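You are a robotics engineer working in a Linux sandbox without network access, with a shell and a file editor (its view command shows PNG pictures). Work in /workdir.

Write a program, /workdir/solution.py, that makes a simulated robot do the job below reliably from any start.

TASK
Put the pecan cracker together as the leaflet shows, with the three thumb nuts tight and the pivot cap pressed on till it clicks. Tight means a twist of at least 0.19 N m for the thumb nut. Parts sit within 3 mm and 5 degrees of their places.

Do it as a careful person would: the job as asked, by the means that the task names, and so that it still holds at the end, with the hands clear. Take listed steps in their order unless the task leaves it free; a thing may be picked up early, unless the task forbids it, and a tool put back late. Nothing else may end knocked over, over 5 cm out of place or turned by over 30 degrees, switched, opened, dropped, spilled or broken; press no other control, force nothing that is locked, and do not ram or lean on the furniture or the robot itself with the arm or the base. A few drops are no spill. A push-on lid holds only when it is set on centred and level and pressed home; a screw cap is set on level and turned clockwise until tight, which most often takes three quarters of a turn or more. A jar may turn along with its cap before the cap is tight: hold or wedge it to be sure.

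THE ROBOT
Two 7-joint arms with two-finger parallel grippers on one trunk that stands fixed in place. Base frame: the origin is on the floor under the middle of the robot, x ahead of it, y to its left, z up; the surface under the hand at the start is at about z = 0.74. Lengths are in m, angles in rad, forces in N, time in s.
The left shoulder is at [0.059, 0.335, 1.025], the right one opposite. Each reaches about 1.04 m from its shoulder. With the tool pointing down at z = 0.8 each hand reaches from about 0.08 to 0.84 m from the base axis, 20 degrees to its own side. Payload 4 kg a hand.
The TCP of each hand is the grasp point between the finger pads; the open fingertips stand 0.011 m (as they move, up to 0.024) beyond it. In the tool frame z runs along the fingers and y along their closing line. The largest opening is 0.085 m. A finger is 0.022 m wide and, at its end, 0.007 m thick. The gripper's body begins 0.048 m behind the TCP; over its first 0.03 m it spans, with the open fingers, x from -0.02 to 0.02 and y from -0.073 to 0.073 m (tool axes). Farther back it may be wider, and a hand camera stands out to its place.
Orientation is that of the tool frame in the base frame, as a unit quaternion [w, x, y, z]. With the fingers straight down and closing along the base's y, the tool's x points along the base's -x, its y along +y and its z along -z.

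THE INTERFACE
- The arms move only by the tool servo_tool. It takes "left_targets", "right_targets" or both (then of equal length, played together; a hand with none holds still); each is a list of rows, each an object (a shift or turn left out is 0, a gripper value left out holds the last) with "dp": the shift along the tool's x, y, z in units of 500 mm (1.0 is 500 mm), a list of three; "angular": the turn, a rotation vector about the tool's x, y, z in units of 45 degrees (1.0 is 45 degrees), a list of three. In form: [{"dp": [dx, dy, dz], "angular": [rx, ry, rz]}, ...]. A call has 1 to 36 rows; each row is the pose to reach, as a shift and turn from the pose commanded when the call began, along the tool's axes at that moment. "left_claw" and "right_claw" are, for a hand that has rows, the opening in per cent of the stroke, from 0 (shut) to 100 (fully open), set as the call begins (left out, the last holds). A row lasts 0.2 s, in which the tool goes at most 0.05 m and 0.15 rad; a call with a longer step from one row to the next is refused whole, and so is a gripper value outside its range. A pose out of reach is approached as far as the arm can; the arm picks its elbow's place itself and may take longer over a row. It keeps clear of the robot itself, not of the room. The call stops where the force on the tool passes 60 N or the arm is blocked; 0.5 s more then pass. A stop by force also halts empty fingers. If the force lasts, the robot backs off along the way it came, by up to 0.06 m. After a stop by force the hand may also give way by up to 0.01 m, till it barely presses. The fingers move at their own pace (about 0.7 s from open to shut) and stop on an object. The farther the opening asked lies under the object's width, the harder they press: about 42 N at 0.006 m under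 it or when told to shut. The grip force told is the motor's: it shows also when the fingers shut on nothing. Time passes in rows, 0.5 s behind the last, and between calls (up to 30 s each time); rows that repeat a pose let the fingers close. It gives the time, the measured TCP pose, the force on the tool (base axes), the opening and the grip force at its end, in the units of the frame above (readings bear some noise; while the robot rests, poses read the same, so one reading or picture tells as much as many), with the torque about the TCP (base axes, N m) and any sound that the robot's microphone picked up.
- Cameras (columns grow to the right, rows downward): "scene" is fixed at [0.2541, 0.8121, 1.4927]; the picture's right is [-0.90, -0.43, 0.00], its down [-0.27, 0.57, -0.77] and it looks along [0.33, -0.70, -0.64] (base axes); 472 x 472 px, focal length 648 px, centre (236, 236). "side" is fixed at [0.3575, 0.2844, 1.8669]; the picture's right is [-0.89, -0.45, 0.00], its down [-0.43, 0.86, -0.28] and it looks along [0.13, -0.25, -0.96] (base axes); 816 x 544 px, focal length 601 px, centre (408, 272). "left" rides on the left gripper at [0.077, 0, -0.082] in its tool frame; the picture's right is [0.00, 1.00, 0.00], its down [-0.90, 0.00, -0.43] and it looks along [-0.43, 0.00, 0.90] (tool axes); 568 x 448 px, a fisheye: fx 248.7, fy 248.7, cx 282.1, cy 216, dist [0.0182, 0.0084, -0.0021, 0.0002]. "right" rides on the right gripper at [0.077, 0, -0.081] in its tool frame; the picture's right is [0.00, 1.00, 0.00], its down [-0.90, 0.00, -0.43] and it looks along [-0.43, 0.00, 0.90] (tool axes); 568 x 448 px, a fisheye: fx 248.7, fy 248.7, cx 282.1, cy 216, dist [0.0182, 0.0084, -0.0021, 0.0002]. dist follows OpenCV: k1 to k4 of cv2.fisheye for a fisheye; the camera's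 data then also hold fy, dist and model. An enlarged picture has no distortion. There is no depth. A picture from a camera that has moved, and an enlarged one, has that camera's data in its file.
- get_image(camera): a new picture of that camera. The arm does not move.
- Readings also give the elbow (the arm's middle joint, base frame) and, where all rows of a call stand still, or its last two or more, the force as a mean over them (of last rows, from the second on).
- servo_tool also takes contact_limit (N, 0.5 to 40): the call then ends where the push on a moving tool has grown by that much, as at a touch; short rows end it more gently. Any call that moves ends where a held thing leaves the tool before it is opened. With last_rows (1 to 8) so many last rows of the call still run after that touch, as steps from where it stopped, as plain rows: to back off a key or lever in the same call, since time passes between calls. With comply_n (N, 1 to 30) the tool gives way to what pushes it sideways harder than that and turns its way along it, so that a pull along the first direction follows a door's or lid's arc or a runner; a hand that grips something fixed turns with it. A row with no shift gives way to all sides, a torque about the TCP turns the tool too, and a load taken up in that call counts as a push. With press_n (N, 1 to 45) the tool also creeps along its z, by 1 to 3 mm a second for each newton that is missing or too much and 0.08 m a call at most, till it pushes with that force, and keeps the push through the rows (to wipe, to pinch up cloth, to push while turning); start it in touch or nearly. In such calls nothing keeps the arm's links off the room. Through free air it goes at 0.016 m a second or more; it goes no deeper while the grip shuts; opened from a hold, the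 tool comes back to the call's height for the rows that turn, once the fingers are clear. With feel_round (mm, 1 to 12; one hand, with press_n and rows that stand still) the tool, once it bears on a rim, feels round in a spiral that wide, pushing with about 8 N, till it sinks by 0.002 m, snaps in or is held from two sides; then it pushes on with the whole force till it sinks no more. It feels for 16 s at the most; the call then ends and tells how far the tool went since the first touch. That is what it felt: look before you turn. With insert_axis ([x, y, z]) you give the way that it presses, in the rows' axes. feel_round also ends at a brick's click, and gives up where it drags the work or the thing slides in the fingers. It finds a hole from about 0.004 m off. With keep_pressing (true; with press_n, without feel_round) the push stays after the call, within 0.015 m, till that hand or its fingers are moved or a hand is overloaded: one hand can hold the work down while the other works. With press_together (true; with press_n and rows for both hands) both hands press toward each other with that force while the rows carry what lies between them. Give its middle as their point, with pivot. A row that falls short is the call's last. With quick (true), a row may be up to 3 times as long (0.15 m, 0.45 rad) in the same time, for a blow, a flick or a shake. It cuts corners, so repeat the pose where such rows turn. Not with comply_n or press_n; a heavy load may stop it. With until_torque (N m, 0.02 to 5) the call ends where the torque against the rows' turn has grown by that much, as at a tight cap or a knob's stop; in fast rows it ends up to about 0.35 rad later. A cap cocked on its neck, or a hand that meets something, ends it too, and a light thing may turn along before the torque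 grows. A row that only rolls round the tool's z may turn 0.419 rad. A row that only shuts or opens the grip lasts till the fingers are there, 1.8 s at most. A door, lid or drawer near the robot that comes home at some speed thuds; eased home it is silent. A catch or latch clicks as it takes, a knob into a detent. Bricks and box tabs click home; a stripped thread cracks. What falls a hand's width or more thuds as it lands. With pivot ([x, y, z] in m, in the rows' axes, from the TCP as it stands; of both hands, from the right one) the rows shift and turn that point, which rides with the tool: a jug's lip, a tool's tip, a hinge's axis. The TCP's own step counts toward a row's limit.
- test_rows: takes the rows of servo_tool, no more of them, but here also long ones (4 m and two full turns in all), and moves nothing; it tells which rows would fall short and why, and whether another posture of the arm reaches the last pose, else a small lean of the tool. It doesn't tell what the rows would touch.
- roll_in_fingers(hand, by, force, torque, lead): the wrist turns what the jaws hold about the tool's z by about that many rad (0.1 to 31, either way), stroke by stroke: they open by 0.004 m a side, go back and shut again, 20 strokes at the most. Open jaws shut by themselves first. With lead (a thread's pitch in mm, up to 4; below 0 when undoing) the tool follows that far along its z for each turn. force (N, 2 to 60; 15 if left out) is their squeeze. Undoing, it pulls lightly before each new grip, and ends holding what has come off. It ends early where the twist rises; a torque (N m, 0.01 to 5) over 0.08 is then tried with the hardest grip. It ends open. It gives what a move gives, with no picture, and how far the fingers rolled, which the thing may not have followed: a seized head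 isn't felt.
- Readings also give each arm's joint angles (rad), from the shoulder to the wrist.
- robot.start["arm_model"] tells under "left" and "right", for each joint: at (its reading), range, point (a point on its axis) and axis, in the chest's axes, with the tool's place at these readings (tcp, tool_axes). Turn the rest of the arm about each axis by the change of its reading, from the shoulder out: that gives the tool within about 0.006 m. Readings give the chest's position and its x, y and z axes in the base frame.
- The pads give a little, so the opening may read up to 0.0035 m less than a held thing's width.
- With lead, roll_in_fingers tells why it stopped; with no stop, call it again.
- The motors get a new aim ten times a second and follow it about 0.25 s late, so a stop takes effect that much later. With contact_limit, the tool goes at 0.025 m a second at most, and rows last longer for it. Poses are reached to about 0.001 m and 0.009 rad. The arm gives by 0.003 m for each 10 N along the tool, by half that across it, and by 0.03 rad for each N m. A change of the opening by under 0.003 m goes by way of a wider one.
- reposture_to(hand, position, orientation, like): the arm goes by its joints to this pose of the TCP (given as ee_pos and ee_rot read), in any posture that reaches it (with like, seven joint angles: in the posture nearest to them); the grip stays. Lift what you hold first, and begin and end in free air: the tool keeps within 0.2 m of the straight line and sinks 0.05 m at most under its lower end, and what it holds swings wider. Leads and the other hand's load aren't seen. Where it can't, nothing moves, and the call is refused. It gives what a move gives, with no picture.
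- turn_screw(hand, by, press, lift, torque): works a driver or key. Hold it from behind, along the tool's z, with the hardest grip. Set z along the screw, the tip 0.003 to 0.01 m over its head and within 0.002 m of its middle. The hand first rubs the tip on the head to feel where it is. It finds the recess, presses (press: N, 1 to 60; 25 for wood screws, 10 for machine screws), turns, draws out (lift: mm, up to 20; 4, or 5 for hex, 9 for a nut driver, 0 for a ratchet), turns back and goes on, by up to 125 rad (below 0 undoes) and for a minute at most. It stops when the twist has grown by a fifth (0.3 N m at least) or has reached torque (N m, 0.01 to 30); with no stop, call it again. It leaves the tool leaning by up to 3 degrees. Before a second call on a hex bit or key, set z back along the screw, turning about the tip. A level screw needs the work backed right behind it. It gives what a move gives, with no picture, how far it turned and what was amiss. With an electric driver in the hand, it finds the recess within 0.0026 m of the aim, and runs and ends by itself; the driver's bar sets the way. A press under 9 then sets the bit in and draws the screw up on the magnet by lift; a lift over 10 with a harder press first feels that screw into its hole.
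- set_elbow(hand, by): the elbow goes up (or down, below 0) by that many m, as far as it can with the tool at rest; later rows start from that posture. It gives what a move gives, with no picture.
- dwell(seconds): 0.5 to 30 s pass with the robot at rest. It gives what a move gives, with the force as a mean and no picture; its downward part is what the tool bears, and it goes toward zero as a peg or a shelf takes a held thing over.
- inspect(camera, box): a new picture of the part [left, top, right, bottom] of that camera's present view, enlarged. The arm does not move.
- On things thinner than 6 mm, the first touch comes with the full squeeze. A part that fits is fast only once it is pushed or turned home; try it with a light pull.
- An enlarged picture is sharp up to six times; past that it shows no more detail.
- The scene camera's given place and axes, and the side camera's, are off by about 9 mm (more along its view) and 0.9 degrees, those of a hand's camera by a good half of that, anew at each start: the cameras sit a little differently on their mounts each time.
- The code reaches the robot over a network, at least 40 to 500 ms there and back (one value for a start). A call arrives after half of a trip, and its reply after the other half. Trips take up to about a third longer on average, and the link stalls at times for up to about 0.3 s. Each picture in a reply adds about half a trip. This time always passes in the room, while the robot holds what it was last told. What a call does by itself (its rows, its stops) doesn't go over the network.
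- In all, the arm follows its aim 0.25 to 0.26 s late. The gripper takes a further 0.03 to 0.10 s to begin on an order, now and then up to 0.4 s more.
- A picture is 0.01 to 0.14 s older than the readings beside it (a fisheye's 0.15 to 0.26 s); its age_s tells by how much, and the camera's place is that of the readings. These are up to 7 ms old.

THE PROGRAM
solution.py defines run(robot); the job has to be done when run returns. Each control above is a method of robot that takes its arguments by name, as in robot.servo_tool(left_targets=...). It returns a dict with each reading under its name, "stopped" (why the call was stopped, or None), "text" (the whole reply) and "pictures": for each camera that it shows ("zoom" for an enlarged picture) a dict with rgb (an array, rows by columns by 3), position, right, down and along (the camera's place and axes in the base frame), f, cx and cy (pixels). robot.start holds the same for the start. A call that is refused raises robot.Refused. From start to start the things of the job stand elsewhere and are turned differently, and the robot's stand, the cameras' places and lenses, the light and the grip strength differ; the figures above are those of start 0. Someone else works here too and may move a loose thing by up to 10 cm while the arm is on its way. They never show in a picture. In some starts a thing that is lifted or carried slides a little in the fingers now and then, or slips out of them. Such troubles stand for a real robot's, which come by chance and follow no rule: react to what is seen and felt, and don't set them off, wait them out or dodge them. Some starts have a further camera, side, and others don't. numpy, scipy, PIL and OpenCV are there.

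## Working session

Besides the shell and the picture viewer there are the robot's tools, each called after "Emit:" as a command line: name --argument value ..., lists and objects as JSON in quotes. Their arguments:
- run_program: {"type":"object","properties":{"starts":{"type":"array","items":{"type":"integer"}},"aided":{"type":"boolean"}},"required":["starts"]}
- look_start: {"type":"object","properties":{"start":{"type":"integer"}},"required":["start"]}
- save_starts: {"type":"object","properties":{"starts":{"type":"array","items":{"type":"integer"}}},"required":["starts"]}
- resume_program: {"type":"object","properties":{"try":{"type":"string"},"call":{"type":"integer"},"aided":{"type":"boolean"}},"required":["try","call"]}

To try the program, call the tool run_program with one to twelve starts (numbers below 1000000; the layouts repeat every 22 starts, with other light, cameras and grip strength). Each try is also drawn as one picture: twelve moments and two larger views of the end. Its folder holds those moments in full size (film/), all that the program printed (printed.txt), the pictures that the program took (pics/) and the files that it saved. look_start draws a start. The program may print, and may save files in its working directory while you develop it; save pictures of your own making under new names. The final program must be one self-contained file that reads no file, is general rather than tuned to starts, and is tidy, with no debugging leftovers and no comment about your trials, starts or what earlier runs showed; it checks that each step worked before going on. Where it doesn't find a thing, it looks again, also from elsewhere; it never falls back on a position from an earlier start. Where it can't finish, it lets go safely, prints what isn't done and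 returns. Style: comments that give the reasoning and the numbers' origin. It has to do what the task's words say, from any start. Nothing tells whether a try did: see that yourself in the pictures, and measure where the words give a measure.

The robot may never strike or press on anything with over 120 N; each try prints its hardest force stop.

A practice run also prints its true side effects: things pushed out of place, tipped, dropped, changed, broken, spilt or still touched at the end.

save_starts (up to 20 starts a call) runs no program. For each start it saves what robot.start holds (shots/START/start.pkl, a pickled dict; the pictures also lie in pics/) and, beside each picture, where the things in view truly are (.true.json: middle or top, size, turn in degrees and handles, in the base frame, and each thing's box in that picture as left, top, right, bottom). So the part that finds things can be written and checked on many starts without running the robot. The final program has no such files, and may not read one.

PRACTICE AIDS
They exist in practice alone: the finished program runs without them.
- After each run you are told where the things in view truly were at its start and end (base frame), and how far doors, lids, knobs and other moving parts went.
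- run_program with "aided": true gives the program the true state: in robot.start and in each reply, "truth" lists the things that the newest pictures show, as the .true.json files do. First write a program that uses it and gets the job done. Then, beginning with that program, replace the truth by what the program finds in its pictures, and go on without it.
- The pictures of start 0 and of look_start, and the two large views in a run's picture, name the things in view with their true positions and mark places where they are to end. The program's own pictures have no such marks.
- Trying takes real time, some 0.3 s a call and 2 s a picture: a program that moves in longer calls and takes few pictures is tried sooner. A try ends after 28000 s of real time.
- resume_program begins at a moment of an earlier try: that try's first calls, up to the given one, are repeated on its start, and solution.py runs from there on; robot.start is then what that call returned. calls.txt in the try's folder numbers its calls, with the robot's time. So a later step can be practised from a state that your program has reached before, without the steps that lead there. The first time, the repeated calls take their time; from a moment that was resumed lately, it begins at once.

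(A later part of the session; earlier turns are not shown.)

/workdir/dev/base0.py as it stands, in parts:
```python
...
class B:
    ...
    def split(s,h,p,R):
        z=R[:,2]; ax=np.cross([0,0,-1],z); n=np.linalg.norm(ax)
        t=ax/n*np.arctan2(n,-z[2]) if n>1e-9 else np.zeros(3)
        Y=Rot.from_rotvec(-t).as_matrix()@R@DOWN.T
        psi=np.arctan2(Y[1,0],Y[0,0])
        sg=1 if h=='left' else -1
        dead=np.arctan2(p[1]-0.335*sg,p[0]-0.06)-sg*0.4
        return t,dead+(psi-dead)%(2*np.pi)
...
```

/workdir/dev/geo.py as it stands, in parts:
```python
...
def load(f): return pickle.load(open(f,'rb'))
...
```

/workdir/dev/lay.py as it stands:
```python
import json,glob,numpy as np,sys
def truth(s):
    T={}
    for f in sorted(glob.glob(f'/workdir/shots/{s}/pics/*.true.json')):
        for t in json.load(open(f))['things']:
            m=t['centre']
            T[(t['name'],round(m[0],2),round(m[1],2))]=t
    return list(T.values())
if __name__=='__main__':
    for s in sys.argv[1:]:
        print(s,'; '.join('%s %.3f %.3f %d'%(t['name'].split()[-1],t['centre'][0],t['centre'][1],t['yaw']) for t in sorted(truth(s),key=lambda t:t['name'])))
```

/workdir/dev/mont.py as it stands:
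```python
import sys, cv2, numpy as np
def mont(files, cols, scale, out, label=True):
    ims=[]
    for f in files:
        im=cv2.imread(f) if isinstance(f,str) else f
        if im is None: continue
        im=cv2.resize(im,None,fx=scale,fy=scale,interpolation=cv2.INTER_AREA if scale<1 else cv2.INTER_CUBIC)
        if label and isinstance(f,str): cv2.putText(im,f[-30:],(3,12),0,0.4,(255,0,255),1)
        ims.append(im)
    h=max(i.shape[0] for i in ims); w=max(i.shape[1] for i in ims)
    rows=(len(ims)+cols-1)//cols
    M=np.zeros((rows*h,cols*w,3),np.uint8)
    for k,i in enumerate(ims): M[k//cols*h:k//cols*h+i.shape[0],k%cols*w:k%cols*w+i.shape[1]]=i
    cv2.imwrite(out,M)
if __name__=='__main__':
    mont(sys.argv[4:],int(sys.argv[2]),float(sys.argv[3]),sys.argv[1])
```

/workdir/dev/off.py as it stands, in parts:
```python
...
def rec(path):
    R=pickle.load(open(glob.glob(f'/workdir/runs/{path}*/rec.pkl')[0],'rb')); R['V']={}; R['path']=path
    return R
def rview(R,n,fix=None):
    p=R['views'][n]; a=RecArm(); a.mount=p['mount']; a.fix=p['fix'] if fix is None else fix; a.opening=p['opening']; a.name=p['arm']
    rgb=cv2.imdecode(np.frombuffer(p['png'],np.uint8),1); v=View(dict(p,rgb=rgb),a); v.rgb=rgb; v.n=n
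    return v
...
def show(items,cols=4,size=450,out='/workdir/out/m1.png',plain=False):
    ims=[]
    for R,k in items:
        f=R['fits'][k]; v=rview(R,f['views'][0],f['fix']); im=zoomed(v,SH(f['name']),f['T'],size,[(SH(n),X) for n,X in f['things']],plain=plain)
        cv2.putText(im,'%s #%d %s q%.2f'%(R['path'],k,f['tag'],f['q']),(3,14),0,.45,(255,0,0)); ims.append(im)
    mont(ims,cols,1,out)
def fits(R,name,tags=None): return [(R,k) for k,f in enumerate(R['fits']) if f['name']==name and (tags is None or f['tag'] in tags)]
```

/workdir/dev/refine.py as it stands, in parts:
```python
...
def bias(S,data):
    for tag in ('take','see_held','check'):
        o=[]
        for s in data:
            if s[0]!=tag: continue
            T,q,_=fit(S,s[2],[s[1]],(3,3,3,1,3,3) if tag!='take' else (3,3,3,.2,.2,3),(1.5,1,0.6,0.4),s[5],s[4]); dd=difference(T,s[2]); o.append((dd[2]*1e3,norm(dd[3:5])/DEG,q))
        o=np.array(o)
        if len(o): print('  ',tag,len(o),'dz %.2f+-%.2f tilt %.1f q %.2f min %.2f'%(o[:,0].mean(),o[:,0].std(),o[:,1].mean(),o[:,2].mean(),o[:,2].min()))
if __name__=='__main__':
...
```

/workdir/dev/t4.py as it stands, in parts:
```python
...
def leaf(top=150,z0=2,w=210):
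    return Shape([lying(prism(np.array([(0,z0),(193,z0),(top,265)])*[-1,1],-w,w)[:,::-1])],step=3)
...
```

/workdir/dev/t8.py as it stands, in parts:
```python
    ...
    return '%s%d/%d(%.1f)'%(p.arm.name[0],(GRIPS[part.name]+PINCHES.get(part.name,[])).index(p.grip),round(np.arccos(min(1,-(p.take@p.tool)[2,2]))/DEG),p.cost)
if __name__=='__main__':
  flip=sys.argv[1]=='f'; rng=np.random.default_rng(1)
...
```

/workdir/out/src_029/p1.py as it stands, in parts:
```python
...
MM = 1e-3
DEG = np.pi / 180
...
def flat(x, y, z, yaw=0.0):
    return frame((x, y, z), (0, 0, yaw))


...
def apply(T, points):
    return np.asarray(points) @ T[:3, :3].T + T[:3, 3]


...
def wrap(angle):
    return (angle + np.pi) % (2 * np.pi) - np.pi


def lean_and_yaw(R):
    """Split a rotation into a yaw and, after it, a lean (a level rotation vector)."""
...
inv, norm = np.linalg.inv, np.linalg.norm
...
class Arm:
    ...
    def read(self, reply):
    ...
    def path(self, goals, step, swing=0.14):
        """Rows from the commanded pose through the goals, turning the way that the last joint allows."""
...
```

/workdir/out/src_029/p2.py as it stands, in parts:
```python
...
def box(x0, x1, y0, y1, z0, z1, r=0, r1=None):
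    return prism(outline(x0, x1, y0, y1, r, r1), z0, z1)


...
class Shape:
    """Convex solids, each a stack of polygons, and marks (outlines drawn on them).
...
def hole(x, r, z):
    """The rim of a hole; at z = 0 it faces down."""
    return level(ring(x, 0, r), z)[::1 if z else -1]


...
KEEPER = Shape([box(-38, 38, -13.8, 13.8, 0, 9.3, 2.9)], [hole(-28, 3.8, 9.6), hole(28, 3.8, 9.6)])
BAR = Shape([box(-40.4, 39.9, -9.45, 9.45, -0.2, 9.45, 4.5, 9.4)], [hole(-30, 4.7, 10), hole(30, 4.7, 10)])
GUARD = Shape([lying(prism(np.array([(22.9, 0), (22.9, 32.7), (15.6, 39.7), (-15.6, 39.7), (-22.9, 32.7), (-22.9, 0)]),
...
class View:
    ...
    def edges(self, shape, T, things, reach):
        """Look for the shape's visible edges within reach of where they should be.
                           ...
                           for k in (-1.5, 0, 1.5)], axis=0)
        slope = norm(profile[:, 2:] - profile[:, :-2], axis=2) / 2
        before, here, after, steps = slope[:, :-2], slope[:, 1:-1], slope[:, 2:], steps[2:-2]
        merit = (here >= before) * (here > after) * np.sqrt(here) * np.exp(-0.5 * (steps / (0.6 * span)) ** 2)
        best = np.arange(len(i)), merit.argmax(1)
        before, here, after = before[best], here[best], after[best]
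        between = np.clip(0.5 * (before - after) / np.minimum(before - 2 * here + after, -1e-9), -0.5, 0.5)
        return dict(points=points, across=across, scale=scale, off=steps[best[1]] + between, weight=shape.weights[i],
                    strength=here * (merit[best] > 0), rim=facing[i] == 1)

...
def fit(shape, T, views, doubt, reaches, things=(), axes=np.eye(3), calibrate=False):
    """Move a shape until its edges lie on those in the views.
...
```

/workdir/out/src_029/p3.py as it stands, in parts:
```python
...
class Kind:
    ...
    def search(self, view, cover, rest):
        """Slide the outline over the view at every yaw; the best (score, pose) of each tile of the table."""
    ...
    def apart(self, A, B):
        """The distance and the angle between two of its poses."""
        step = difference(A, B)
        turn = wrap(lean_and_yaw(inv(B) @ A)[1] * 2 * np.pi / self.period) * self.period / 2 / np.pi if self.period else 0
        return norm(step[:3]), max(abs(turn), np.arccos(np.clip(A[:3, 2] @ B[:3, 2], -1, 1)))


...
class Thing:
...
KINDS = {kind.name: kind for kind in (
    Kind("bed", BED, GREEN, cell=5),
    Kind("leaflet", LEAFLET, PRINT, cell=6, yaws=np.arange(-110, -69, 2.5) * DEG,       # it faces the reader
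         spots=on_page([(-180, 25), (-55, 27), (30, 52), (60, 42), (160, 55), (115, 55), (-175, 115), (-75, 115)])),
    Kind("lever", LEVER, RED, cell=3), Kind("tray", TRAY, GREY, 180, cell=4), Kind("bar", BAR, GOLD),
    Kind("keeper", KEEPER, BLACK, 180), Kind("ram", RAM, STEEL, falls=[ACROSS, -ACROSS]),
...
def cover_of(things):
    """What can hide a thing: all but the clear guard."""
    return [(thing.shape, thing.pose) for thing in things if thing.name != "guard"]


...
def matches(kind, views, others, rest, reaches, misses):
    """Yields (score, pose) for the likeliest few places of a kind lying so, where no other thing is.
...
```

```bash
cd /workdir; cat dev/off.py; ls dev; cat > dev/showv.py <<'EOF'
import sys,pickle,cv2,numpy as np
ims=[]
for a in sys.argv[1:]:
    r,v=a.split(':'); R=pickle.load(open('/workdir/runs/%s/rec.pkl'%r,'rb'))
    im=cv2.imdecode(np.frombuffer(R['views'][int(v)]['png'],np.uint8),1)[...,::-1]
    ims.append(cv2.resize(im,(500,500)))
while len(ims)%3: ims.append(0*ims[0])
cv2.imwrite('/workdir/out/v.png',np.vstack([np.hstack(ims[i:i+3]) for i in range(0,len(ims),3)]))
EOF
python dev/showv.py 029_start337:70 029_start337:71 029_start337:74 026_start312:73 029_start337:75 026_start319:48
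```

```text
# offline helpers
import sys,pickle,glob,time
sys.path.insert(0,'/workdir/dev')
from lay import truth
from mont import mont
import glob as _g
for _f in sorted(_g.glob('/workdir/src/p[1-5].py')): exec(compile(open(_f).read(),_f,'exec'))
np.set_printoptions(precision=2,suppress=True,linewidth=200)
class FakeArm(Arm):
    def __init__(s,name): s.name=name; s.fix=np.eye(4); s.mounts=[]; s.calibrated=True; s.side=1 if name=='left' else -1; s.shoulder=np.array([0.06,0.33*s.side,1.025])
def load_views(pics):
    arms={n:FakeArm(n) for n in('left','right')}
    for p in pics: arms[p['arm']].mounts.append(inv(p['tool'])@camera_pose(p))
    V=[]
    for p in pics:
        a=arms[p['arm']]; a.opening=p['opening']; v=View(p,a); v.rgb=p['rgb']; V.append(v)
    return arms,V
def survey(n): return load_views(pickle.load(open(glob.glob(f'/workdir/runs/*_start{n}/survey.pkl')[0],'rb')))
KN={'bed':('bed',(0,0),0),'block':('anvil',(-6,0),0),'ram':('ram',(32,0),0),'plate':('keeper',(0,0),90),'lever':('lever',(-71.5,-13),0),'bar':('bar',(0,0),0),'guard':('guard',(0,0),0),'nut':('nut',(0,0),0),'cap':('cap',(0,0),0),'tray':('tray',(0,0),0)}
def tposes(n):
    out=[]
    for t in truth(n%22):
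        k=t['name'].split()[-1]
        if k not in KN: continue
        name,o,y=KN[k]
        out.append((name,flat(*t['centre'][:2],t['foot_top_z'][0],t['yaw']*DEG)@flat(o[0]*MM,o[1]*MM,0,y*DEG)))
    return out
def draw(view,shape,T,im=None,s=1,col=(255,0,255),things=(),mask=True):
    if im is None: im=cv2.resize(view.rgb[:,:,::-1],None,fx=s,fy=s,interpolation=cv2.INTER_CUBIC)
    eye=apply(inv(T),view.pose[:3,3]); f=shape.facing(eye)
    i=np.flatnonzero((f==1)|(f==2)&shape.sharp); i=i[~shape.hides(eye,shape.points[i])]
    P=apply(T,shape.points[i])
    if mask: P=P[view.sees(P,things)]
    for u in view.project(P):
        if abs(u).max()<5000: cv2.circle(im,tuple(np.round(((u+.5)*s-.5)*16).astype(int)),10,col,-1,cv2.LINE_AA,4)
    return im
def csurvey(n):
    arms,V=survey(n); C=pickle.load(open('/workdir/out/cal.pkl','rb'))[n]
    for k,a in arms.items(): a.fix,a.bed=C[k]
    return arms,V

class RecArm:
    calibrated=True
def rec(path):
    R=pickle.load(open(glob.glob(f'/workdir/runs/{path}*/rec.pkl')[0],'rb')); R['V']={}; R['path']=path
    return R
def rview(R,n,fix=None):
    p=R['views'][n]; a=RecArm(); a.mount=p['mount']; a.fix=p['fix'] if fix is None else fix; a.opening=p['opening']; a.name=p['arm']
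    rgb=cv2.imdecode(np.frombuffer(p['png'],np.uint8),1); v=View(dict(p,rgb=rgb),a); v.rgb=rgb; v.n=n
    return v
def SH(n): return KINDS[n].shape
def zoomed(v,shape,T,size=450,things=(),margin=1.12,plain=False):
    px=v.project(apply(T,shape.points)); lo,hi=px.min(0),px.max(0); c=(lo+hi)/2; h=(hi-lo).max()/2*margin; s=size/2/h
    M=np.array([[s,0,size/2-s*c[0]],[0,s,size/2-s*c[1]]])
    im=cv2.warpAffine(np.ascontiguousarray(v.rgb[:,:,::-1]),M,(size,size),flags=cv2.INTER_CUBIC)
    g=np.percentile(im,97); im=(255*np.clip(im/max(g,60),0,1)**0.7).astype(np.uint8)
    if plain: return im
    eye=apply(inv(T),v.pose[:3,3]); f=shape.facing(eye)
    i=np.flatnonzero((f==1)|(f==2)&shape.sharp); i=i[~shape.hides(eye,shape.points[i])]
    P=apply(T,shape.points[i]); P=P[v.sees(P,things)]
    for u in v.project(P)@M[:,:2].T+M[:,2]: cv2.circle(im,tuple(np.round(u*16).astype(int)),16,(255,0,255),-1,cv2.LINE_AA,4)
    return im
def show(items,cols=4,size=450,out='/workdir/out/m1.png',plain=False):
    ims=[]
    for R,k in items:
        f=R['fits'][k]; v=rview(R,f['views'][0],f['fix']); im=zoomed(v,SH(f['name']),f['T'],size,[(SH(n),X) for n,X in f['things']],plain=plain)
        cv2.putText(im,'%s #%d %s q%.2f'%(R['path'],k,f['tag'],f['q']),(3,14),0,.45,(255,0,0)); ims.append(im)
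    mont(ims,cols,1,out)
def fits(R,name,tags=None): return [(R,k) for k,f in enumerate(R['fits']) if f['name']==name and (tags is None or f['tag'] in tags)]
barm.py
base0.py
capm.py
capm2.py
capv.py
carry.py
em.py
exp1.py
geo.py
held.py
held2.py
held3.py
lay.py
lg.sh
log.py
mont.py
off.py
pk.py
reach.py
rect.py
refine.py
resume.py
run_a.py
run_s.py
slide.py
sub.py
sum.py
sv.py
t1.py
t10.py
t11.py
t12.py
t13.py
t2.py
t3.py
t4.py
t5.py
t6.py
t7.py
t8.py
t9.py
```

View /workdir/out/v.png

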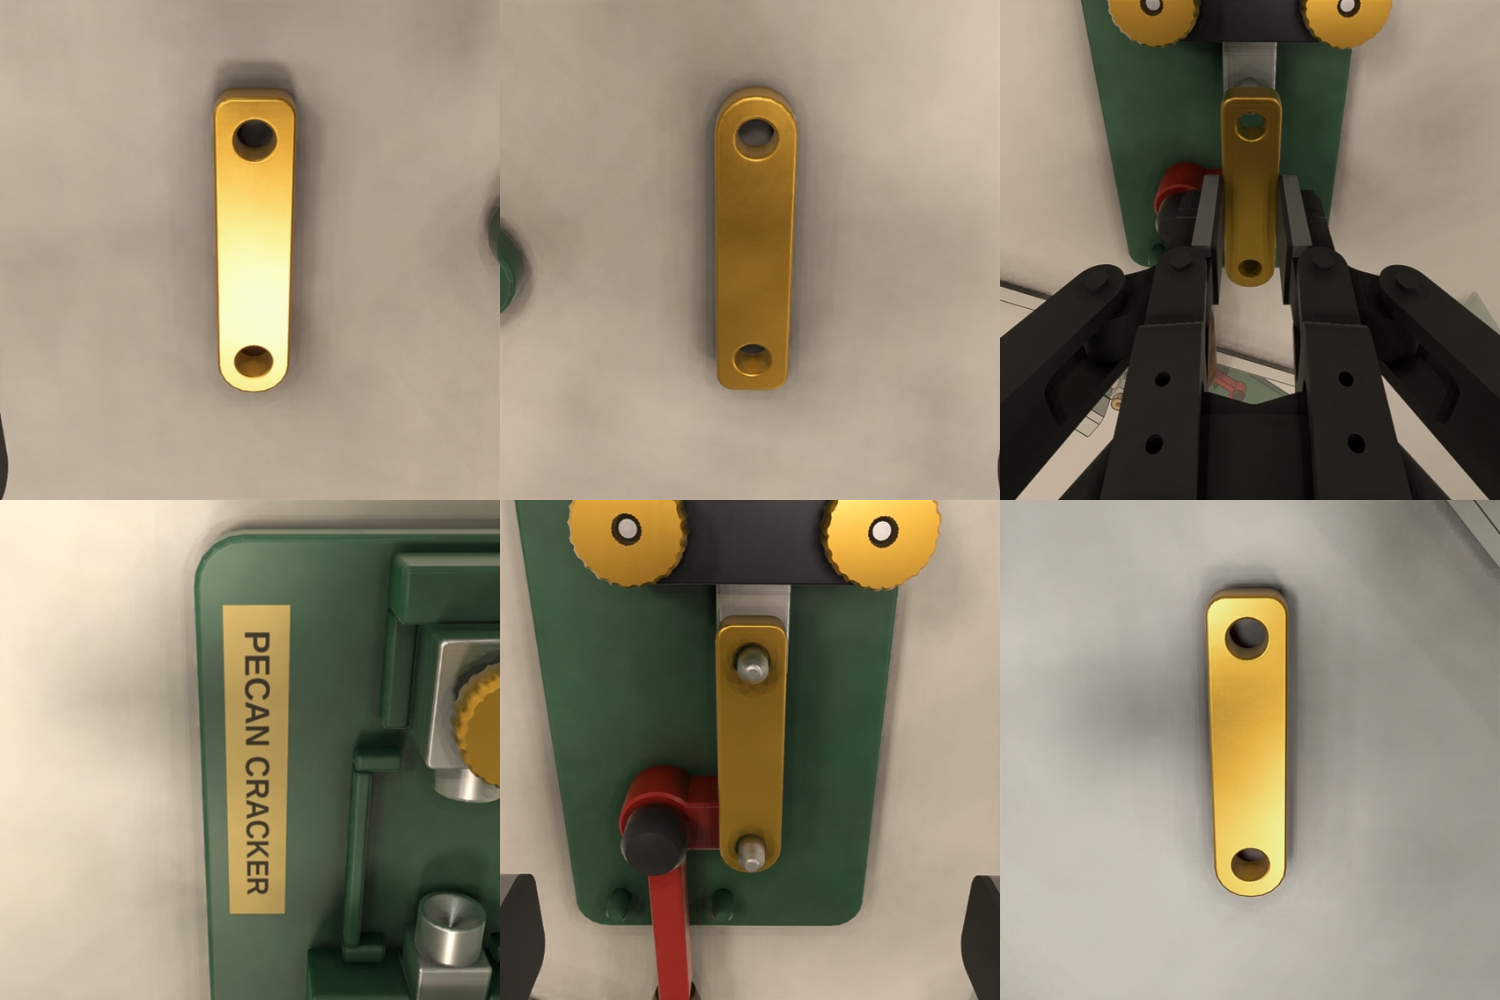

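```bash
cd /workdir/dev; cat > t14.py <<'EOF'
from off import *
R=rec('029_start337'); R2=rec('026_start312')
show([(R,86),(R,87),(R,88),(R,89)]+fits(R2,'bar',['see_loose'])[-2:],3,600)
EOF
OMP_NUM_THREADS=1 python t14.py
```

```text
(no output)
```

View /workdir/out/m1.png

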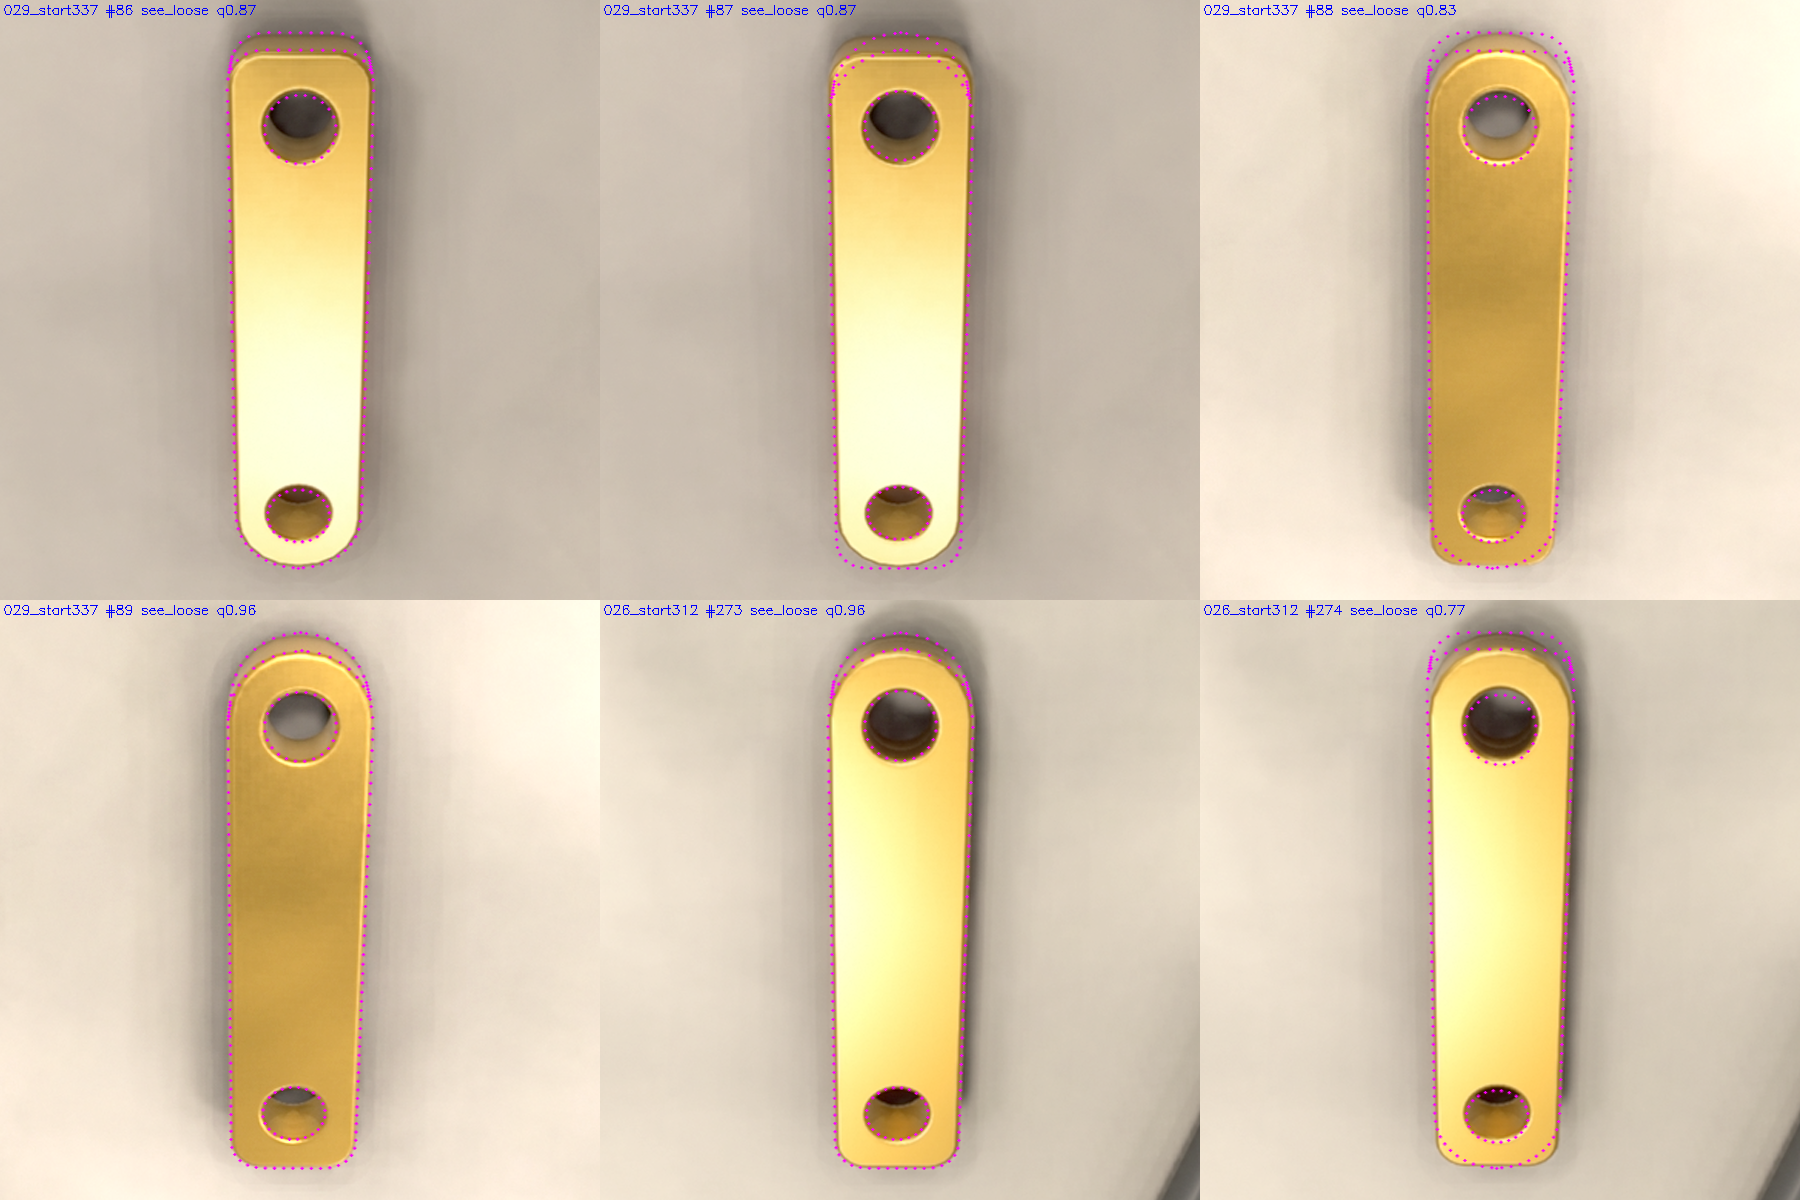

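```bash
cd /workdir/dev; cat > t15.py <<'EOF'
from off import *
import re,os
# collect bar see_loose views with the right hypothesis (by truth)
if not os.path.exists('/workdir/out/barv.pkl'):
    D=[]
    for d in sorted(glob.glob('/workdir/runs/02[2-9]_*')):
        if not os.path.exists(d+'/rec.pkl'): continue
        R=pickle.load(open(d+'/rec.pkl','rb')); done=set()
        for f in R['fits']:
            if f['name']=='bar' and f['tag']=='see_loose' and f['truth'] and f['views'][0] not in done and f['q']>0.5:
                t=[t for t in f['truth'] if 'bar' in t['name']]
                if not t or abs(wrap(lean_and_yaw(f['T'])[1]-t[0]['yaw']*DEG))>0.3: continue
                done.add(f['views'][0]); D.append((d[-12:],dict(views=[R['views'][f['views'][0]]]),f['fix'],f['T'],f['things']))
    pickle.dump(D,open('/workdir/out/barv.pkl','wb'))
D=pickle.load(open('/workdir/out/barv.pkl','rb')); print(len(D))
V=[(n,rview(R,0,fix),T) for n,R,fix,T,_ in D]
def mk(x0,x1,w,z0,z1,r,r1): return Shape([box(x0,x1,-w,w,z0,z1,r,r1)],[hole(-30,4.7,10),hole(30,4.7,10)])
for par in [(-40.4,39.9,9.45,-0.2,9.45,4.5,9.4),(-40,39.9,9.45,-0.2,9.45,4.5,9.4),(-39.9,39.7,9.35,0,9.45,4.5,9.3),(-39.7,39.7,9.35,0,9.6,4.5,9.3),(-39.7,39.5,9.3,0.2,9.6,4.2,9.25)]:
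    S=mk(*par); A=[];B=[];Q=[]
    for n,v,T in V:
        r=[]
        for X in T,T@flat(0,0,0,np.pi):
            Y,q,_=fit(S,X,[v],(10,10,0.3,0.2,0.2,10),(6,4,2,1,0.6)); e=v.edges(S,Y,[],0.6*MM)
            w=e['weight']*(abs(apply(inv(Y),e['points'])[:,0])>0.033)
            r.append((q,(np.sqrt(e['strength'])*w).sum()/w.sum()))
        A.append(r[0][0]-r[1][0]); B.append(r[0][1]/r[1][1]); Q.append(r[0][0])
    print(par,'q %.2f min %.2f'%(np.mean(Q),min(Q)),np.sort(A)[[0,1,2,3,4,8,18]],np.sort(B)[[0,1,2,3,4,8,18]])
EOF
OMP_NUM_THREADS=1 python t15.py
```

```text
37
(-40.4, 39.9, 9.45, -0.2, 9.45, 4.5, 9.4) q 0.96 min 0.88 [0.01 0.01 0.02 0.04 0.05 0.06 0.12] [1.21 1.27 1.29 1.3  1.31 1.36 1.61]
(-40, 39.9, 9.45, -0.2, 9.45, 4.5, 9.4) q 0.97 min 0.93 [0.05 0.06 0.06 0.07 0.07 0.08 0.1 ] [1.19 1.25 1.27 1.32 1.32 1.35 1.57]
(-39.9, 39.7, 9.35, 0, 9.45, 4.5, 9.3) q 0.97 min 0.93 [0.07 0.07 0.07 0.08 0.08 0.09 0.1 ] [1.22 1.29 1.29 1.31 1.33 1.39 1.56]
(-39.7, 39.7, 9.35, 0, 9.6, 4.5, 9.3) q 0.97 min 0.92 [0.06 0.06 0.07 0.07 0.07 0.09 0.1 ] [1.28 1.3  1.31 1.31 1.31 1.38 1.57]
(-39.7, 39.5, 9.3, 0.2, 9.6, 4.2, 9.25) q 0.96 min 0.92 [0.06 0.07 0.07 0.07 0.07 0.08 0.09] [1.29 1.31 1.32 1.33 1.33 1.41 1.56]
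```

```bash
cd /workdir; sed -i 's/BAR = Shape(\[box(-40.4, 39.9, -9.45, 9.45, -0.2, 9.45, 4.5, 9.4)\]/BAR = Shape([box(-39.9, 39.7, -9.35, 9.35, 0, 9.45, 4.5, 9.3)]/' src/p2.py; grep -n '^BAR' src/p2.py; python - <<'EOF'
import glob,re,collections
D=collections.defaultdict(list); S=collections.defaultdict(list)
for d in sorted(glob.glob('/workdir/runs/02[2-9]_*')):
    try: L=open(d+'/log.txt').read()
    except: continue
    n=int(d.split('start')[1])
    for m in re.finditer(r"find leaflet (None|\('([\d.]+)', array\(\[(.*?)\]\), '(.*?)'\))",L):
        D[n%22].append((m.group(2),[round(float(x)) for x in m.group(3).split(',')[:2]],m.group(4)) if m.group(2) else None)
    first=L.split('MOUNT')[0]
    for m in re.finditer(r"find (\w+) (None|\('([\d.]+)')",first):
        if m.group(1)!='bed': S[m.group(1)].append(float(m.group(3) or 0))
for k in sorted(D): print(k,' '.join('%s:%s,%s/%s'%(a[0],*a[1],a[2]) if a else 'None' for a in D[k]))
for k in S: print(k,len(S[k]),sorted(S[k])[:8])
EOF
```

```text
154:BAR = Shape([box(-39.9, 39.7, -9.35, 9.35, 0, 9.45, 4.5, 9.3)], [hole(-30, 4.7, 10), hole(30, 4.7, 10)])
0 0.77:927,36/-88 0.71:927,36/-88 0.73:927,35/-88
1 0.69:924,15/-86
2 0.76:944,-31/-91 0.71:945,-31/-91
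3 0.67:929,46/-86
4 0.68:919,22/-93
5 0.71:939,10/-90 0.73:939,11/-90
6 0.74:918,37/-96 0.69:918,37/-96 0.71:918,37/-96 0.69:918,38/-96 0.70:918,37/-96 0.70:919,37/-96
7 0.70:939,54/-90 0.69:940,52/-90 0.72:939,53/-90 0.71:940,54/-90 0.72:939,53/-90 0.72:940,52/-90 0.69:941,53/-90 0.70:939,52/-90
8 0.75:940,-110/-90 0.76:941,-110/-89 0.77:941,-110/-90
9 0.66:943,106/-89
10 0.73:933,83/-92
11 0.70:948,-13/-90
12 0.70:941,-60/-88
13 0.72:928,13/-91
14 0.75:913,141/-88
15 0.78:941,151/-90
16 None 0.74:973,-158/-86 0.73:974,-157/-86
17 0.75:937,-99/-90 0.75:937,-99/-90 0.74:937,-99/-90
18 0.69:939,-4/-90
19 0.79:940,-98/-88
20 0.68:927,-4/-95
21 0.65:939,-1/-90 0.64:939,-2/-90
leaflet 44 [0.0, 0.64, 0.65, 0.66, 0.67, 0.68, 0.68, 0.69]
lever 44 [0.65, 0.71, 0.73, 0.74, 0.76, 0.76, 0.77, 0.78]
tray 44 [0.54, 0.57, 0.59, 0.59, 0.59, 0.62, 0.62, 0.62]
bar 44 [0.59, 0.67, 0.71, 0.74, 0.75, 0.75, 0.75, 0.76]
keeper 44 [0.76, 0.77, 0.77, 0.79, 0.79, 0.8, 0.81, 0.81]
ram 44 [0.61, 0.67, 0.68, 0.68, 0.69, 0.69, 0.7, 0.7]
anvil 44 [0.55, 0.61, 0.64, 0.65, 0.67, 0.67, 0.67, 0.68]
guard 44 [0.73, 0.75, 0.76, 0.79, 0.81, 0.81, 0.84, 0.84]
nut 132 [0.71, 0.72, 0.73, 0.75, 0.76, 0.77, 0.78, 0.78]
cap 44 [0.66, 0.67, 0.71, 0.72, 0.73, 0.74, 0.74, 0.76]
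```

```bash
cd /workdir; grep -l "find leaflet None" runs/0*/log.txt; cd dev; cat t5.py; cat > t16.py <<'EOF'
from off import *
import re
d=[d for d in sorted(glob.glob('/workdir/runs/02[2-9]_*')) if glob.glob(d+'/log.txt') and 'find leaflet None' in open(d+'/log.txt').read()][0]
R=rec(d.split('/')[-1]); st=[s for s in R['states'].values() if all(a[4] for a in s['arms'])][0]
fix={n:np.array(a[0]) for n,a in zip(('left','right'),st['arms'])}
V=[rview(R,k,fix[R['views'][k]['arm']]) for k in range(6)]
bed=Thing(KINDS['bed'],np.array(st['things'][0][1]))
K=KINDS['leaflet']
c=sorted((c for v in V for c in K.search(v,cover_of([bed]),K.rests[0])),key=first,reverse=True)
for s,T,e in c[:8]: print('%.2f'%s,apply(T,K.shape.middle)*1e3,lean_and_yaw(T)[1]/DEG,e)
for s,T in matches(K,V,[bed],K.rests[0],[15,9,6,1.5],()): print('m %.2f'%s,apply(T,K.shape.middle)*1e3,lean_and_yaw(T)[1]/DEG)
mont([cv2.resize(v.rgb[:,:,::-1],(450,450)) for v in V],3,1,'/workdir/out/m1.png')
EOF
OMP_NUM_THREADS=1 python t16.py
```

```text
runs/023_start236/log.txt
from off import *
for n in map(int,sys.argv[1:]):
    arms,V=csurvey(n); t0=time.time(); TR=tposes(n); things=[]; o='%d'%n
    fx={k:a.fix for k,a in arms.items()}
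    for a in arms.values(): a.fix=np.eye(4)
    f=[find(KINDS['bed'],[v],[]) for v in V[:6]]; b=max(filter(None,f),key=first,default=None)
    T=[T for k,T in TR if k=='bed'][0]; o+=' raw %s %s'%([round(x[0],2) for x in f if x],(difference(b[1],T)[[0,1,5]]*[1e3,1e3,57]).round() if b else None)
    for k,a in arms.items(): a.fix=fx[k]
    things=[Thing(KINDS['bed'],T)]
    for name in ['leaflet','lever','tray','bar','keeper','ram','anvil','guard','nut','nut','nut','cap']:
        k=KINDS[name]
        b=find(k,V[:6],things)
        if b is None: o+=' %s:NONE'%name; continue
        things.append(Thing(k,b[1]))
        if name=="leaflet": o+=' leaf %.2f'%b[0]; continue
        e=min([difference(b[1],T) for kk,T in TR if kk==name] or [np.ones(6)],key=lambda d:norm(d[:2]))
        ey=wrap(e[5]*2*np.pi/k.period)*k.period/2/np.pi if k.period else 0
        bad=norm(e[:3])>0.004 or abs(ey)>4*DEG
        o+=' %s %.2f%s'%(name[:3],b[0],' BAD%s'%np.r_[e[:3]*1e3,ey/DEG].round() if bad else '')
    print(o,'t=%.0f'%(time.time()-t0),flush=True)Traceback (most recent call last):
  File "/workdir/dev/t16.py", line 4, in <module>
    R=rec(d.split('/')[-1]); st=[s for s in R['states'].values() if all(a[4] for a in s['arms'])][0]
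  File "/workdir/dev/off.py", line 45, in rec
    R=pickle.load(open(glob.glob(f'/workdir/runs/{path}*/rec.pkl')[0],'rb')); R['V']={}; R['path']=path
                       ~~~~~~~~~~~~~~~~~~~~~~~~~~~~~~~~~~~~~~~~~~~^^^
IndexError: list index out of range
```

View /workdir/out/m1.png

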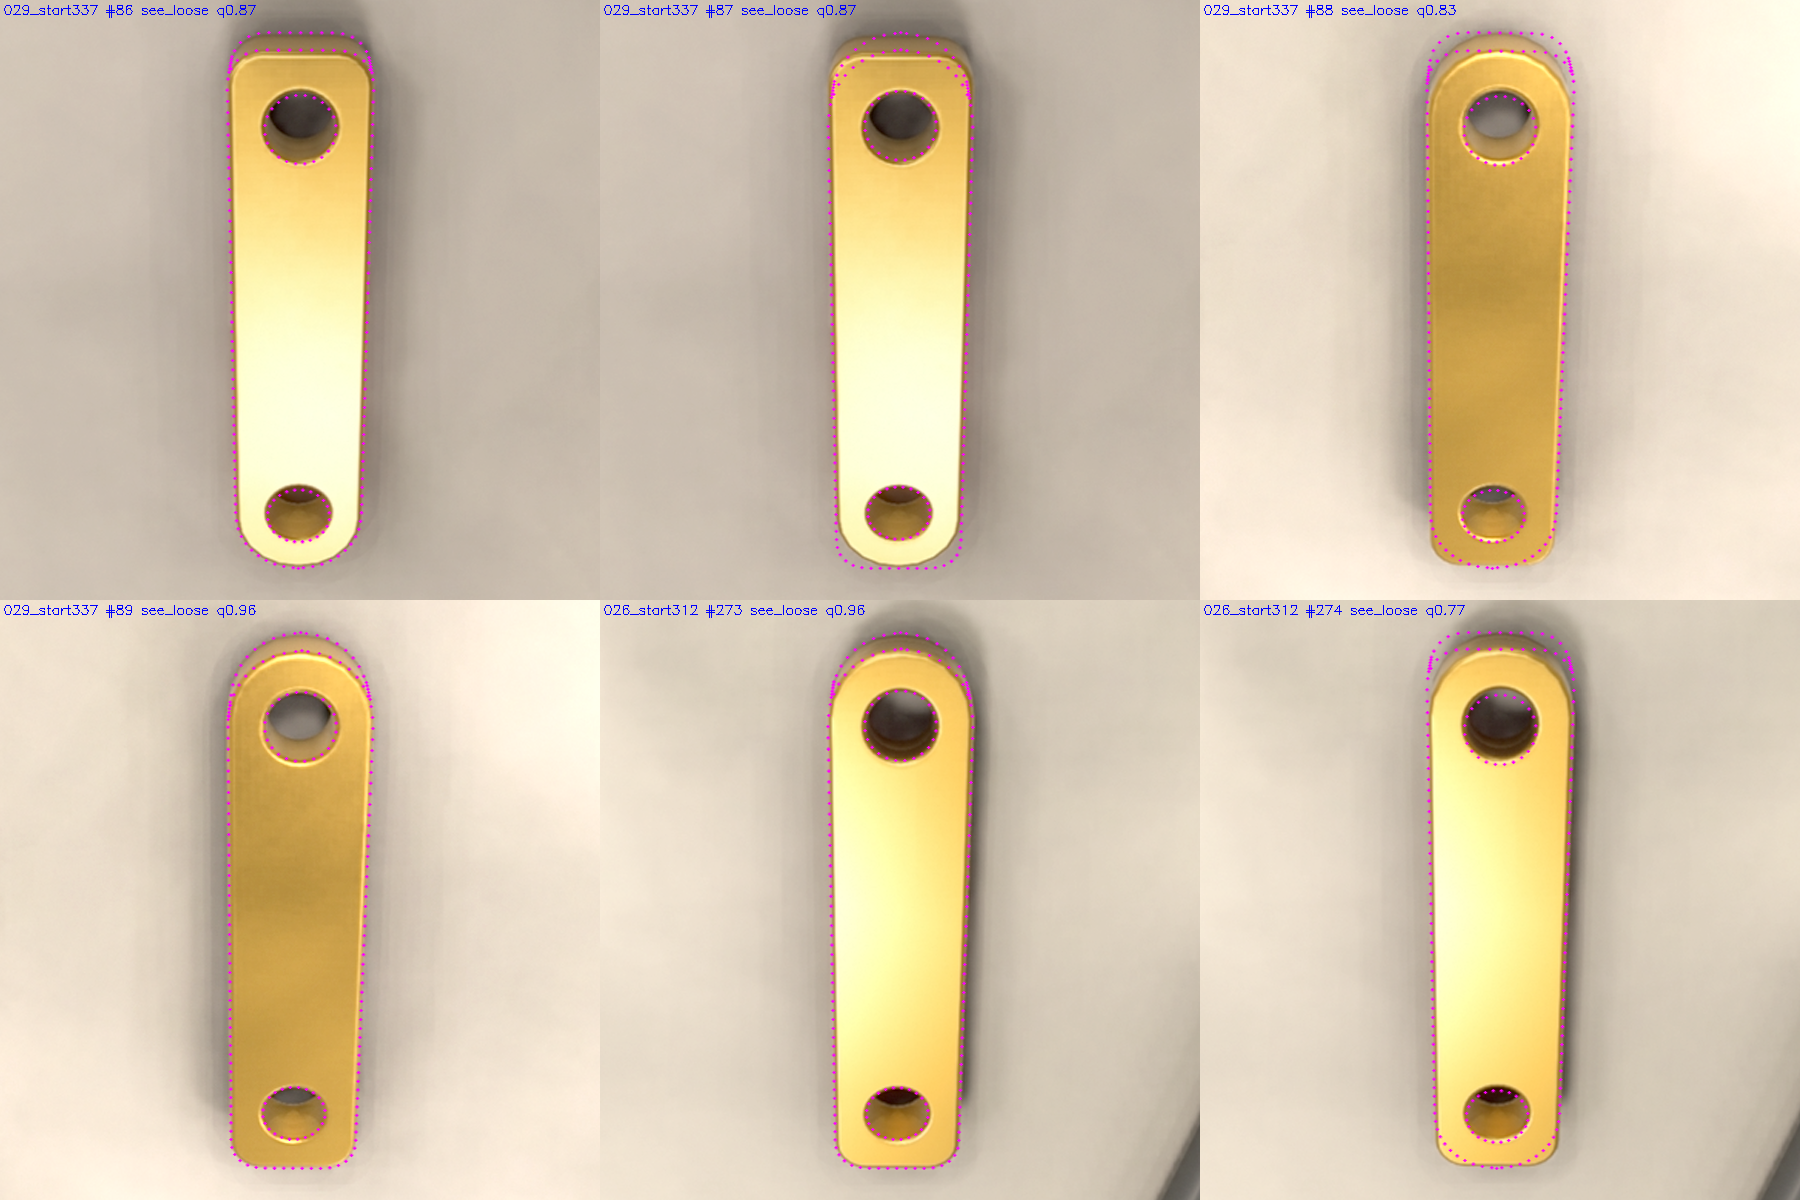

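```bash
cd /workdir; grep -n -i "leaflet" runs/023_start236/solution.py | cut -c1-170 | head -8; grep -n "^PRINT" runs/023_start236/solution.py src/p3.py; diff <(sed -n '/^# -* finding things/,/^# -* planning/p' runs/023_start236/solution.py) <(sed -n '/^# -* finding things/,/^# -* planning/p' runs/025_start236/solution.py) | cut -c1-170; awk 'length>120{print FILENAME":"FNR": "length}' src/p*.py; python -m pyflakes --version; python -m flake8 --version; python -m pylint --version
```

```text
389:    """From (across, up the page) to the leaflet's frame; the page leans back by 30 degrees."""
393:LEAFLET = Shape([lying(prism(np.array([(0, 2), (193, 2), (150, 265)]), -210, 210))],
659:        self.step = None        # once it sits on the bed, the leaflet's step that put it there
681:    Kind("leaflet", LEAFLET, PRINT, cell=6, yaws=np.arange(-110, -69, 2.5) * DEG,       # it faces the reader
870:        back = [shifted(T, (min(0, front - T[0, 3]), 0, 0)) for T in (a, b)]        # away from the leaflet
879:# The leaflet's steps: the part, its place on the bed (x, y, z in mm, yaw in degrees), and the height at which
998:        self.things = [self.bed] + [thing for thing in self.things if thing.step or thing.name == "leaflet"]
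1004:        wanted = ["leaflet", "tray"] + [step.name for step in STEPS]
runs/023_start236/solution.py:553:PRINT = [((-1.6, -0.9, -0.3), (-0.2, -0.1, 0.2))]
src/p3.py:13:PRINT = [((-1.6, -0.9, -0.3), (-0.2, -0.1, 0.2))]
89,93c89,91
<         turns = [np.eye(4)]
<         if self.name in ("ram", "bar"):
<             turns.append(flat(*2 * self.shape.middle[:2], 0, np.pi))
<         if self.name == "anvil":
<             turns += [flat(0, 0, 0, k * np.pi / 2) for k in (1, 2, 3)]
---
>         count = {"ram": 2, "bar": 2, "anvil": 4}.get(self.name, 1)
>         pivot = frame(apply(T, self.shape.middle * (self.name != "anvil", 1, 1)))       # the anvil's nose counts for little
>         starts = [pivot @ flat(0, 0, 0, k * 2 * np.pi / count) @ inv(pivot) @ T for k in range(count)]
95c93
<         return max((self.rate(T @ turn, views, cover, doubt, reaches) for turn in turns), key=first)
---
>         return max((self.rate(start, views, cover, doubt, reaches) for start in starts), key=first)
162c160
< def matches(kind, views, others, rest):
---
> def matches(kind, views, others, rest, reaches):
164c162
<     cover, cell, tried = cover_of(others), kind.cell / MM, []
---
>     cover, tried = cover_of(others), []
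172c170,171
<                 thing.gap(kind.shape, T) < -4 * MM for thing in others if thing.name != "tray"):
---
>                 thing.gap(kind.shape, T) < -4 * MM or norm(thing.middle - apply(T, kind.shape.middle)) < 12 * MM
>                 for thing in others if thing.name != "tray"):
175c174
<         match = kind.settle(T, views, cover, (2.5 * cell, 1.5 * cell, cell, 1.5))
---
>         match = kind.settle(T, views, cover, reaches)
183c182,183
<     found = [match for rest in kind.rests[:None if fallen else 1] for match in matches(kind, views, others, rest)]
---
>     reaches = [kind.cell / MM * k for k in (2.5, 1.5, 1)] + [1.5] + [0.8] * fallen        # its sides differ in details
>     found = [match for rest in kind.rests[:None if fallen else 1] for match in matches(kind, views, others, rest, reaches)]
src/p2.py:75: 125
src/p2.py:247: 121
src/p3.py:92: 124
src/p3.py:106: 122
src/p4.py:38: 122
src/p4.py:58: 122
src/p4.py:91: 122
src/p5.py:8: 125
src/p5.py:14: 122
src/p5.py:92: 124
src/p5.py:145: 121
src/p5.py:208: 131
src/p5.py:214: 123
src/p5.py:386: 121
src/p5.py:396: 125
src/p5.py:400: 123
src/p5.py:402: 124
src/p5.py:478: 122
src/p5.py:488: 123
src/p5.py:508: 127
python3.13: No module named pyflakes
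python3.13: No module named flake8
python3.13: No module named pylint
```

```bash
cd /workdir/dev; cat > t16.py <<'EOF'
from off import *
import os
def first_survey(d):
    R=rec(d.split('/')[-1]); st=[s for s in R['states'].values() if all(a[4] for a in s['arms'])][0]
    fix={n:np.array(a[0]) for n,a in zip(('left','right'),st['arms'])}
    return [dict(views=[R['views'][k]]) for k in range(6)],fix,st['things']
if not os.path.exists('/workdir/out/surv.pkl'):
    pickle.dump({d.split('/')[-1]:first_survey(d) for d in sorted(glob.glob('/workdir/runs/02[5-9]_*')) if os.path.exists(d+'/rec.pkl')},open('/workdir/out/surv.pkl','wb'))
D=pickle.load(open('/workdir/out/surv.pkl','rb'))
def load(k):
    Rs,fix,things=D[k]
    return [rview(R,0,fix[R['views'][0]['arm']]) for R in Rs],[Thing(KINDS[n],np.array(T)) for n,T,_ in things]
if __name__=='__main__':
  K=KINDS['leaflet']
  for k in D:
    V,things=load(k); bed=things[0]; leaf=[t for t in things if t.name=='leaflet'][0]
    c=sorted((c for v in V for c in K.search(v,cover_of([bed]),K.rests[0])),key=first,reverse=True)
    ok=[K.apart(T,leaf.pose)[0]<0.02 for s,T,e in c]
    print(k[4:],'L%d'%(int(k.split('start')[1])%22),' '.join('%.2f%s'%(s,'*'*o) for (s,T,e),o in zip(c[:6],ok)),'| first ok',ok.index(True) if any(ok) else None,flush=True)
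EOF
OMP_NUM_THREADS=1 python t16.py
```

```text
Traceback (most recent call last):
  File "/workdir/dev/t16.py", line 19, in <module>
    print(k[4:],'L%d'%(int(k.split('start')[1])%22),' '.join('%.2f%s'%(s,'*'*o) for (s,T,e),o in zip(c[:6],ok)),'| first ok',ok.index(True) if any(ok) else None,flush=True)
                                                    ~~~~~~~~^^^^^^^^^^^^^^^^^^^^^^^^^^^^^^^^^^^^^^^^^^^^^^^^^^^
  File "/workdir/dev/t16.py", line 19, in <genexpr>
    print(k[4:],'L%d'%(int(k.split('start')[1])%22),' '.join('%.2f%s'%(s,'*'*o) for (s,T,e),o in zip(c[:6],ok)),'| first ok',ok.index(True) if any(ok) else None,flush=True)
                                                                         ~~~^~
TypeError: can't multiply sequence by non-int of type 'numpy.bool'
```

```bash
cd /workdir/dev; sed -i "s/'\*'\*o/'*'*int(o)/" t16.py; OMP_NUM_THREADS=1 python t16.py
```

```text
start220 L0 0.72* 0.65* 0.55* 0.47 0.43 0.41 | first ok 0
start225 L5 0.71* 0.62* 0.62 0.52* 0.47* 0.45 | first ok 0
start228 L8 0.70 0.65* 0.65* 0.60 0.60* 0.52 | first ok 1
start236 L16 0.71* 0.64* 0.60* 0.59 0.55* 0.52 | first ok 0
start237 L17 0.66* 0.62* 0.51 0.50* 0.50 0.49* | first ok 0
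start241 L21 0.69* 0.64* 0.54* 0.46 0.42* 0.35 | first ok 0
start309 L1 0.66* 0.63* 0.61* 0.45 0.43 0.42* | first ok 0
start311 L3 0.65* 0.54* 0.52* 0.45* 0.44 0.41 | first ok 0
start312 L4 0.69* 0.65* 0.63* 0.46 0.42 0.42 | first ok 0
start314 L6 0.64* 0.61* 0.60* 0.52 0.46 0.45 | first ok 0
start315 L7 0.56 0.55* 0.52* 0.51* 0.50 0.48 | first ok 1
start317 L9 0.69* 0.65* 0.62* 0.53* 0.43 0.42 | first ok 0
start318 L10 0.74* 0.71* 0.66* 0.55 0.50 0.46 | first ok 0
start319 L11 0.65* 0.65* 0.63* 0.49* 0.46 0.42 | first ok 0
start320 L12 0.71* 0.58* 0.44* 0.42 0.41* 0.41 | first ok 0
start321 L13 0.71* 0.67* 0.66* 0.43 0.39 0.37 | first ok 0
start322 L14 0.68* 0.63* 0.58* 0.57* 0.53 0.48 | first ok 0
start323 L15 0.72* 0.62* 0.61* 0.48 0.46 0.44 | first ok 0
start315 L7 0.59* 0.54* 0.51 0.51* 0.49 0.45 | first ok 0
start327 L19 0.71* 0.70* 0.63* 0.51 0.48 0.46 | first ok 0
start328 L20 0.71* 0.66* 0.53* 0.53 0.45 0.37 | first ok 0
start336 L6 0.59* 0.58* 0.55* 0.54* 0.43 0.40 | first ok 0
start337 L7 0.68* 0.56* 0.55* 0.47 0.47 0.43 | first ok 0
start359 L7 0.69* 0.57* 0.56* 0.51 0.49 0.45 | first ok 0
start314 L6 0.65* 0.61* 0.60* 0.50 0.46 0.42 | first ok 0
start315 L7 0.56 0.54* 0.50* 0.49* 0.47* 0.46 | first ok 1
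start336 L6 0.66* 0.58* 0.57* 0.42 0.41 0.40 | first ok 0
start337 L7 0.63* 0.55* 0.51* 0.48 0.45 0.45 | first ok 0
start358 L6 0.63* 0.63* 0.58* 0.48 0.44 0.42* | first ok 0
start359 L7 0.64* 0.58* 0.57* 0.50 0.43 0.42 | first ok 0
start380 L6 0.69* 0.61* 0.54* 0.47 0.43 0.42 | first ok 0
start381 L7 0.61* 0.57* 0.54 0.49* 0.45 0.42 | first ok 0
```

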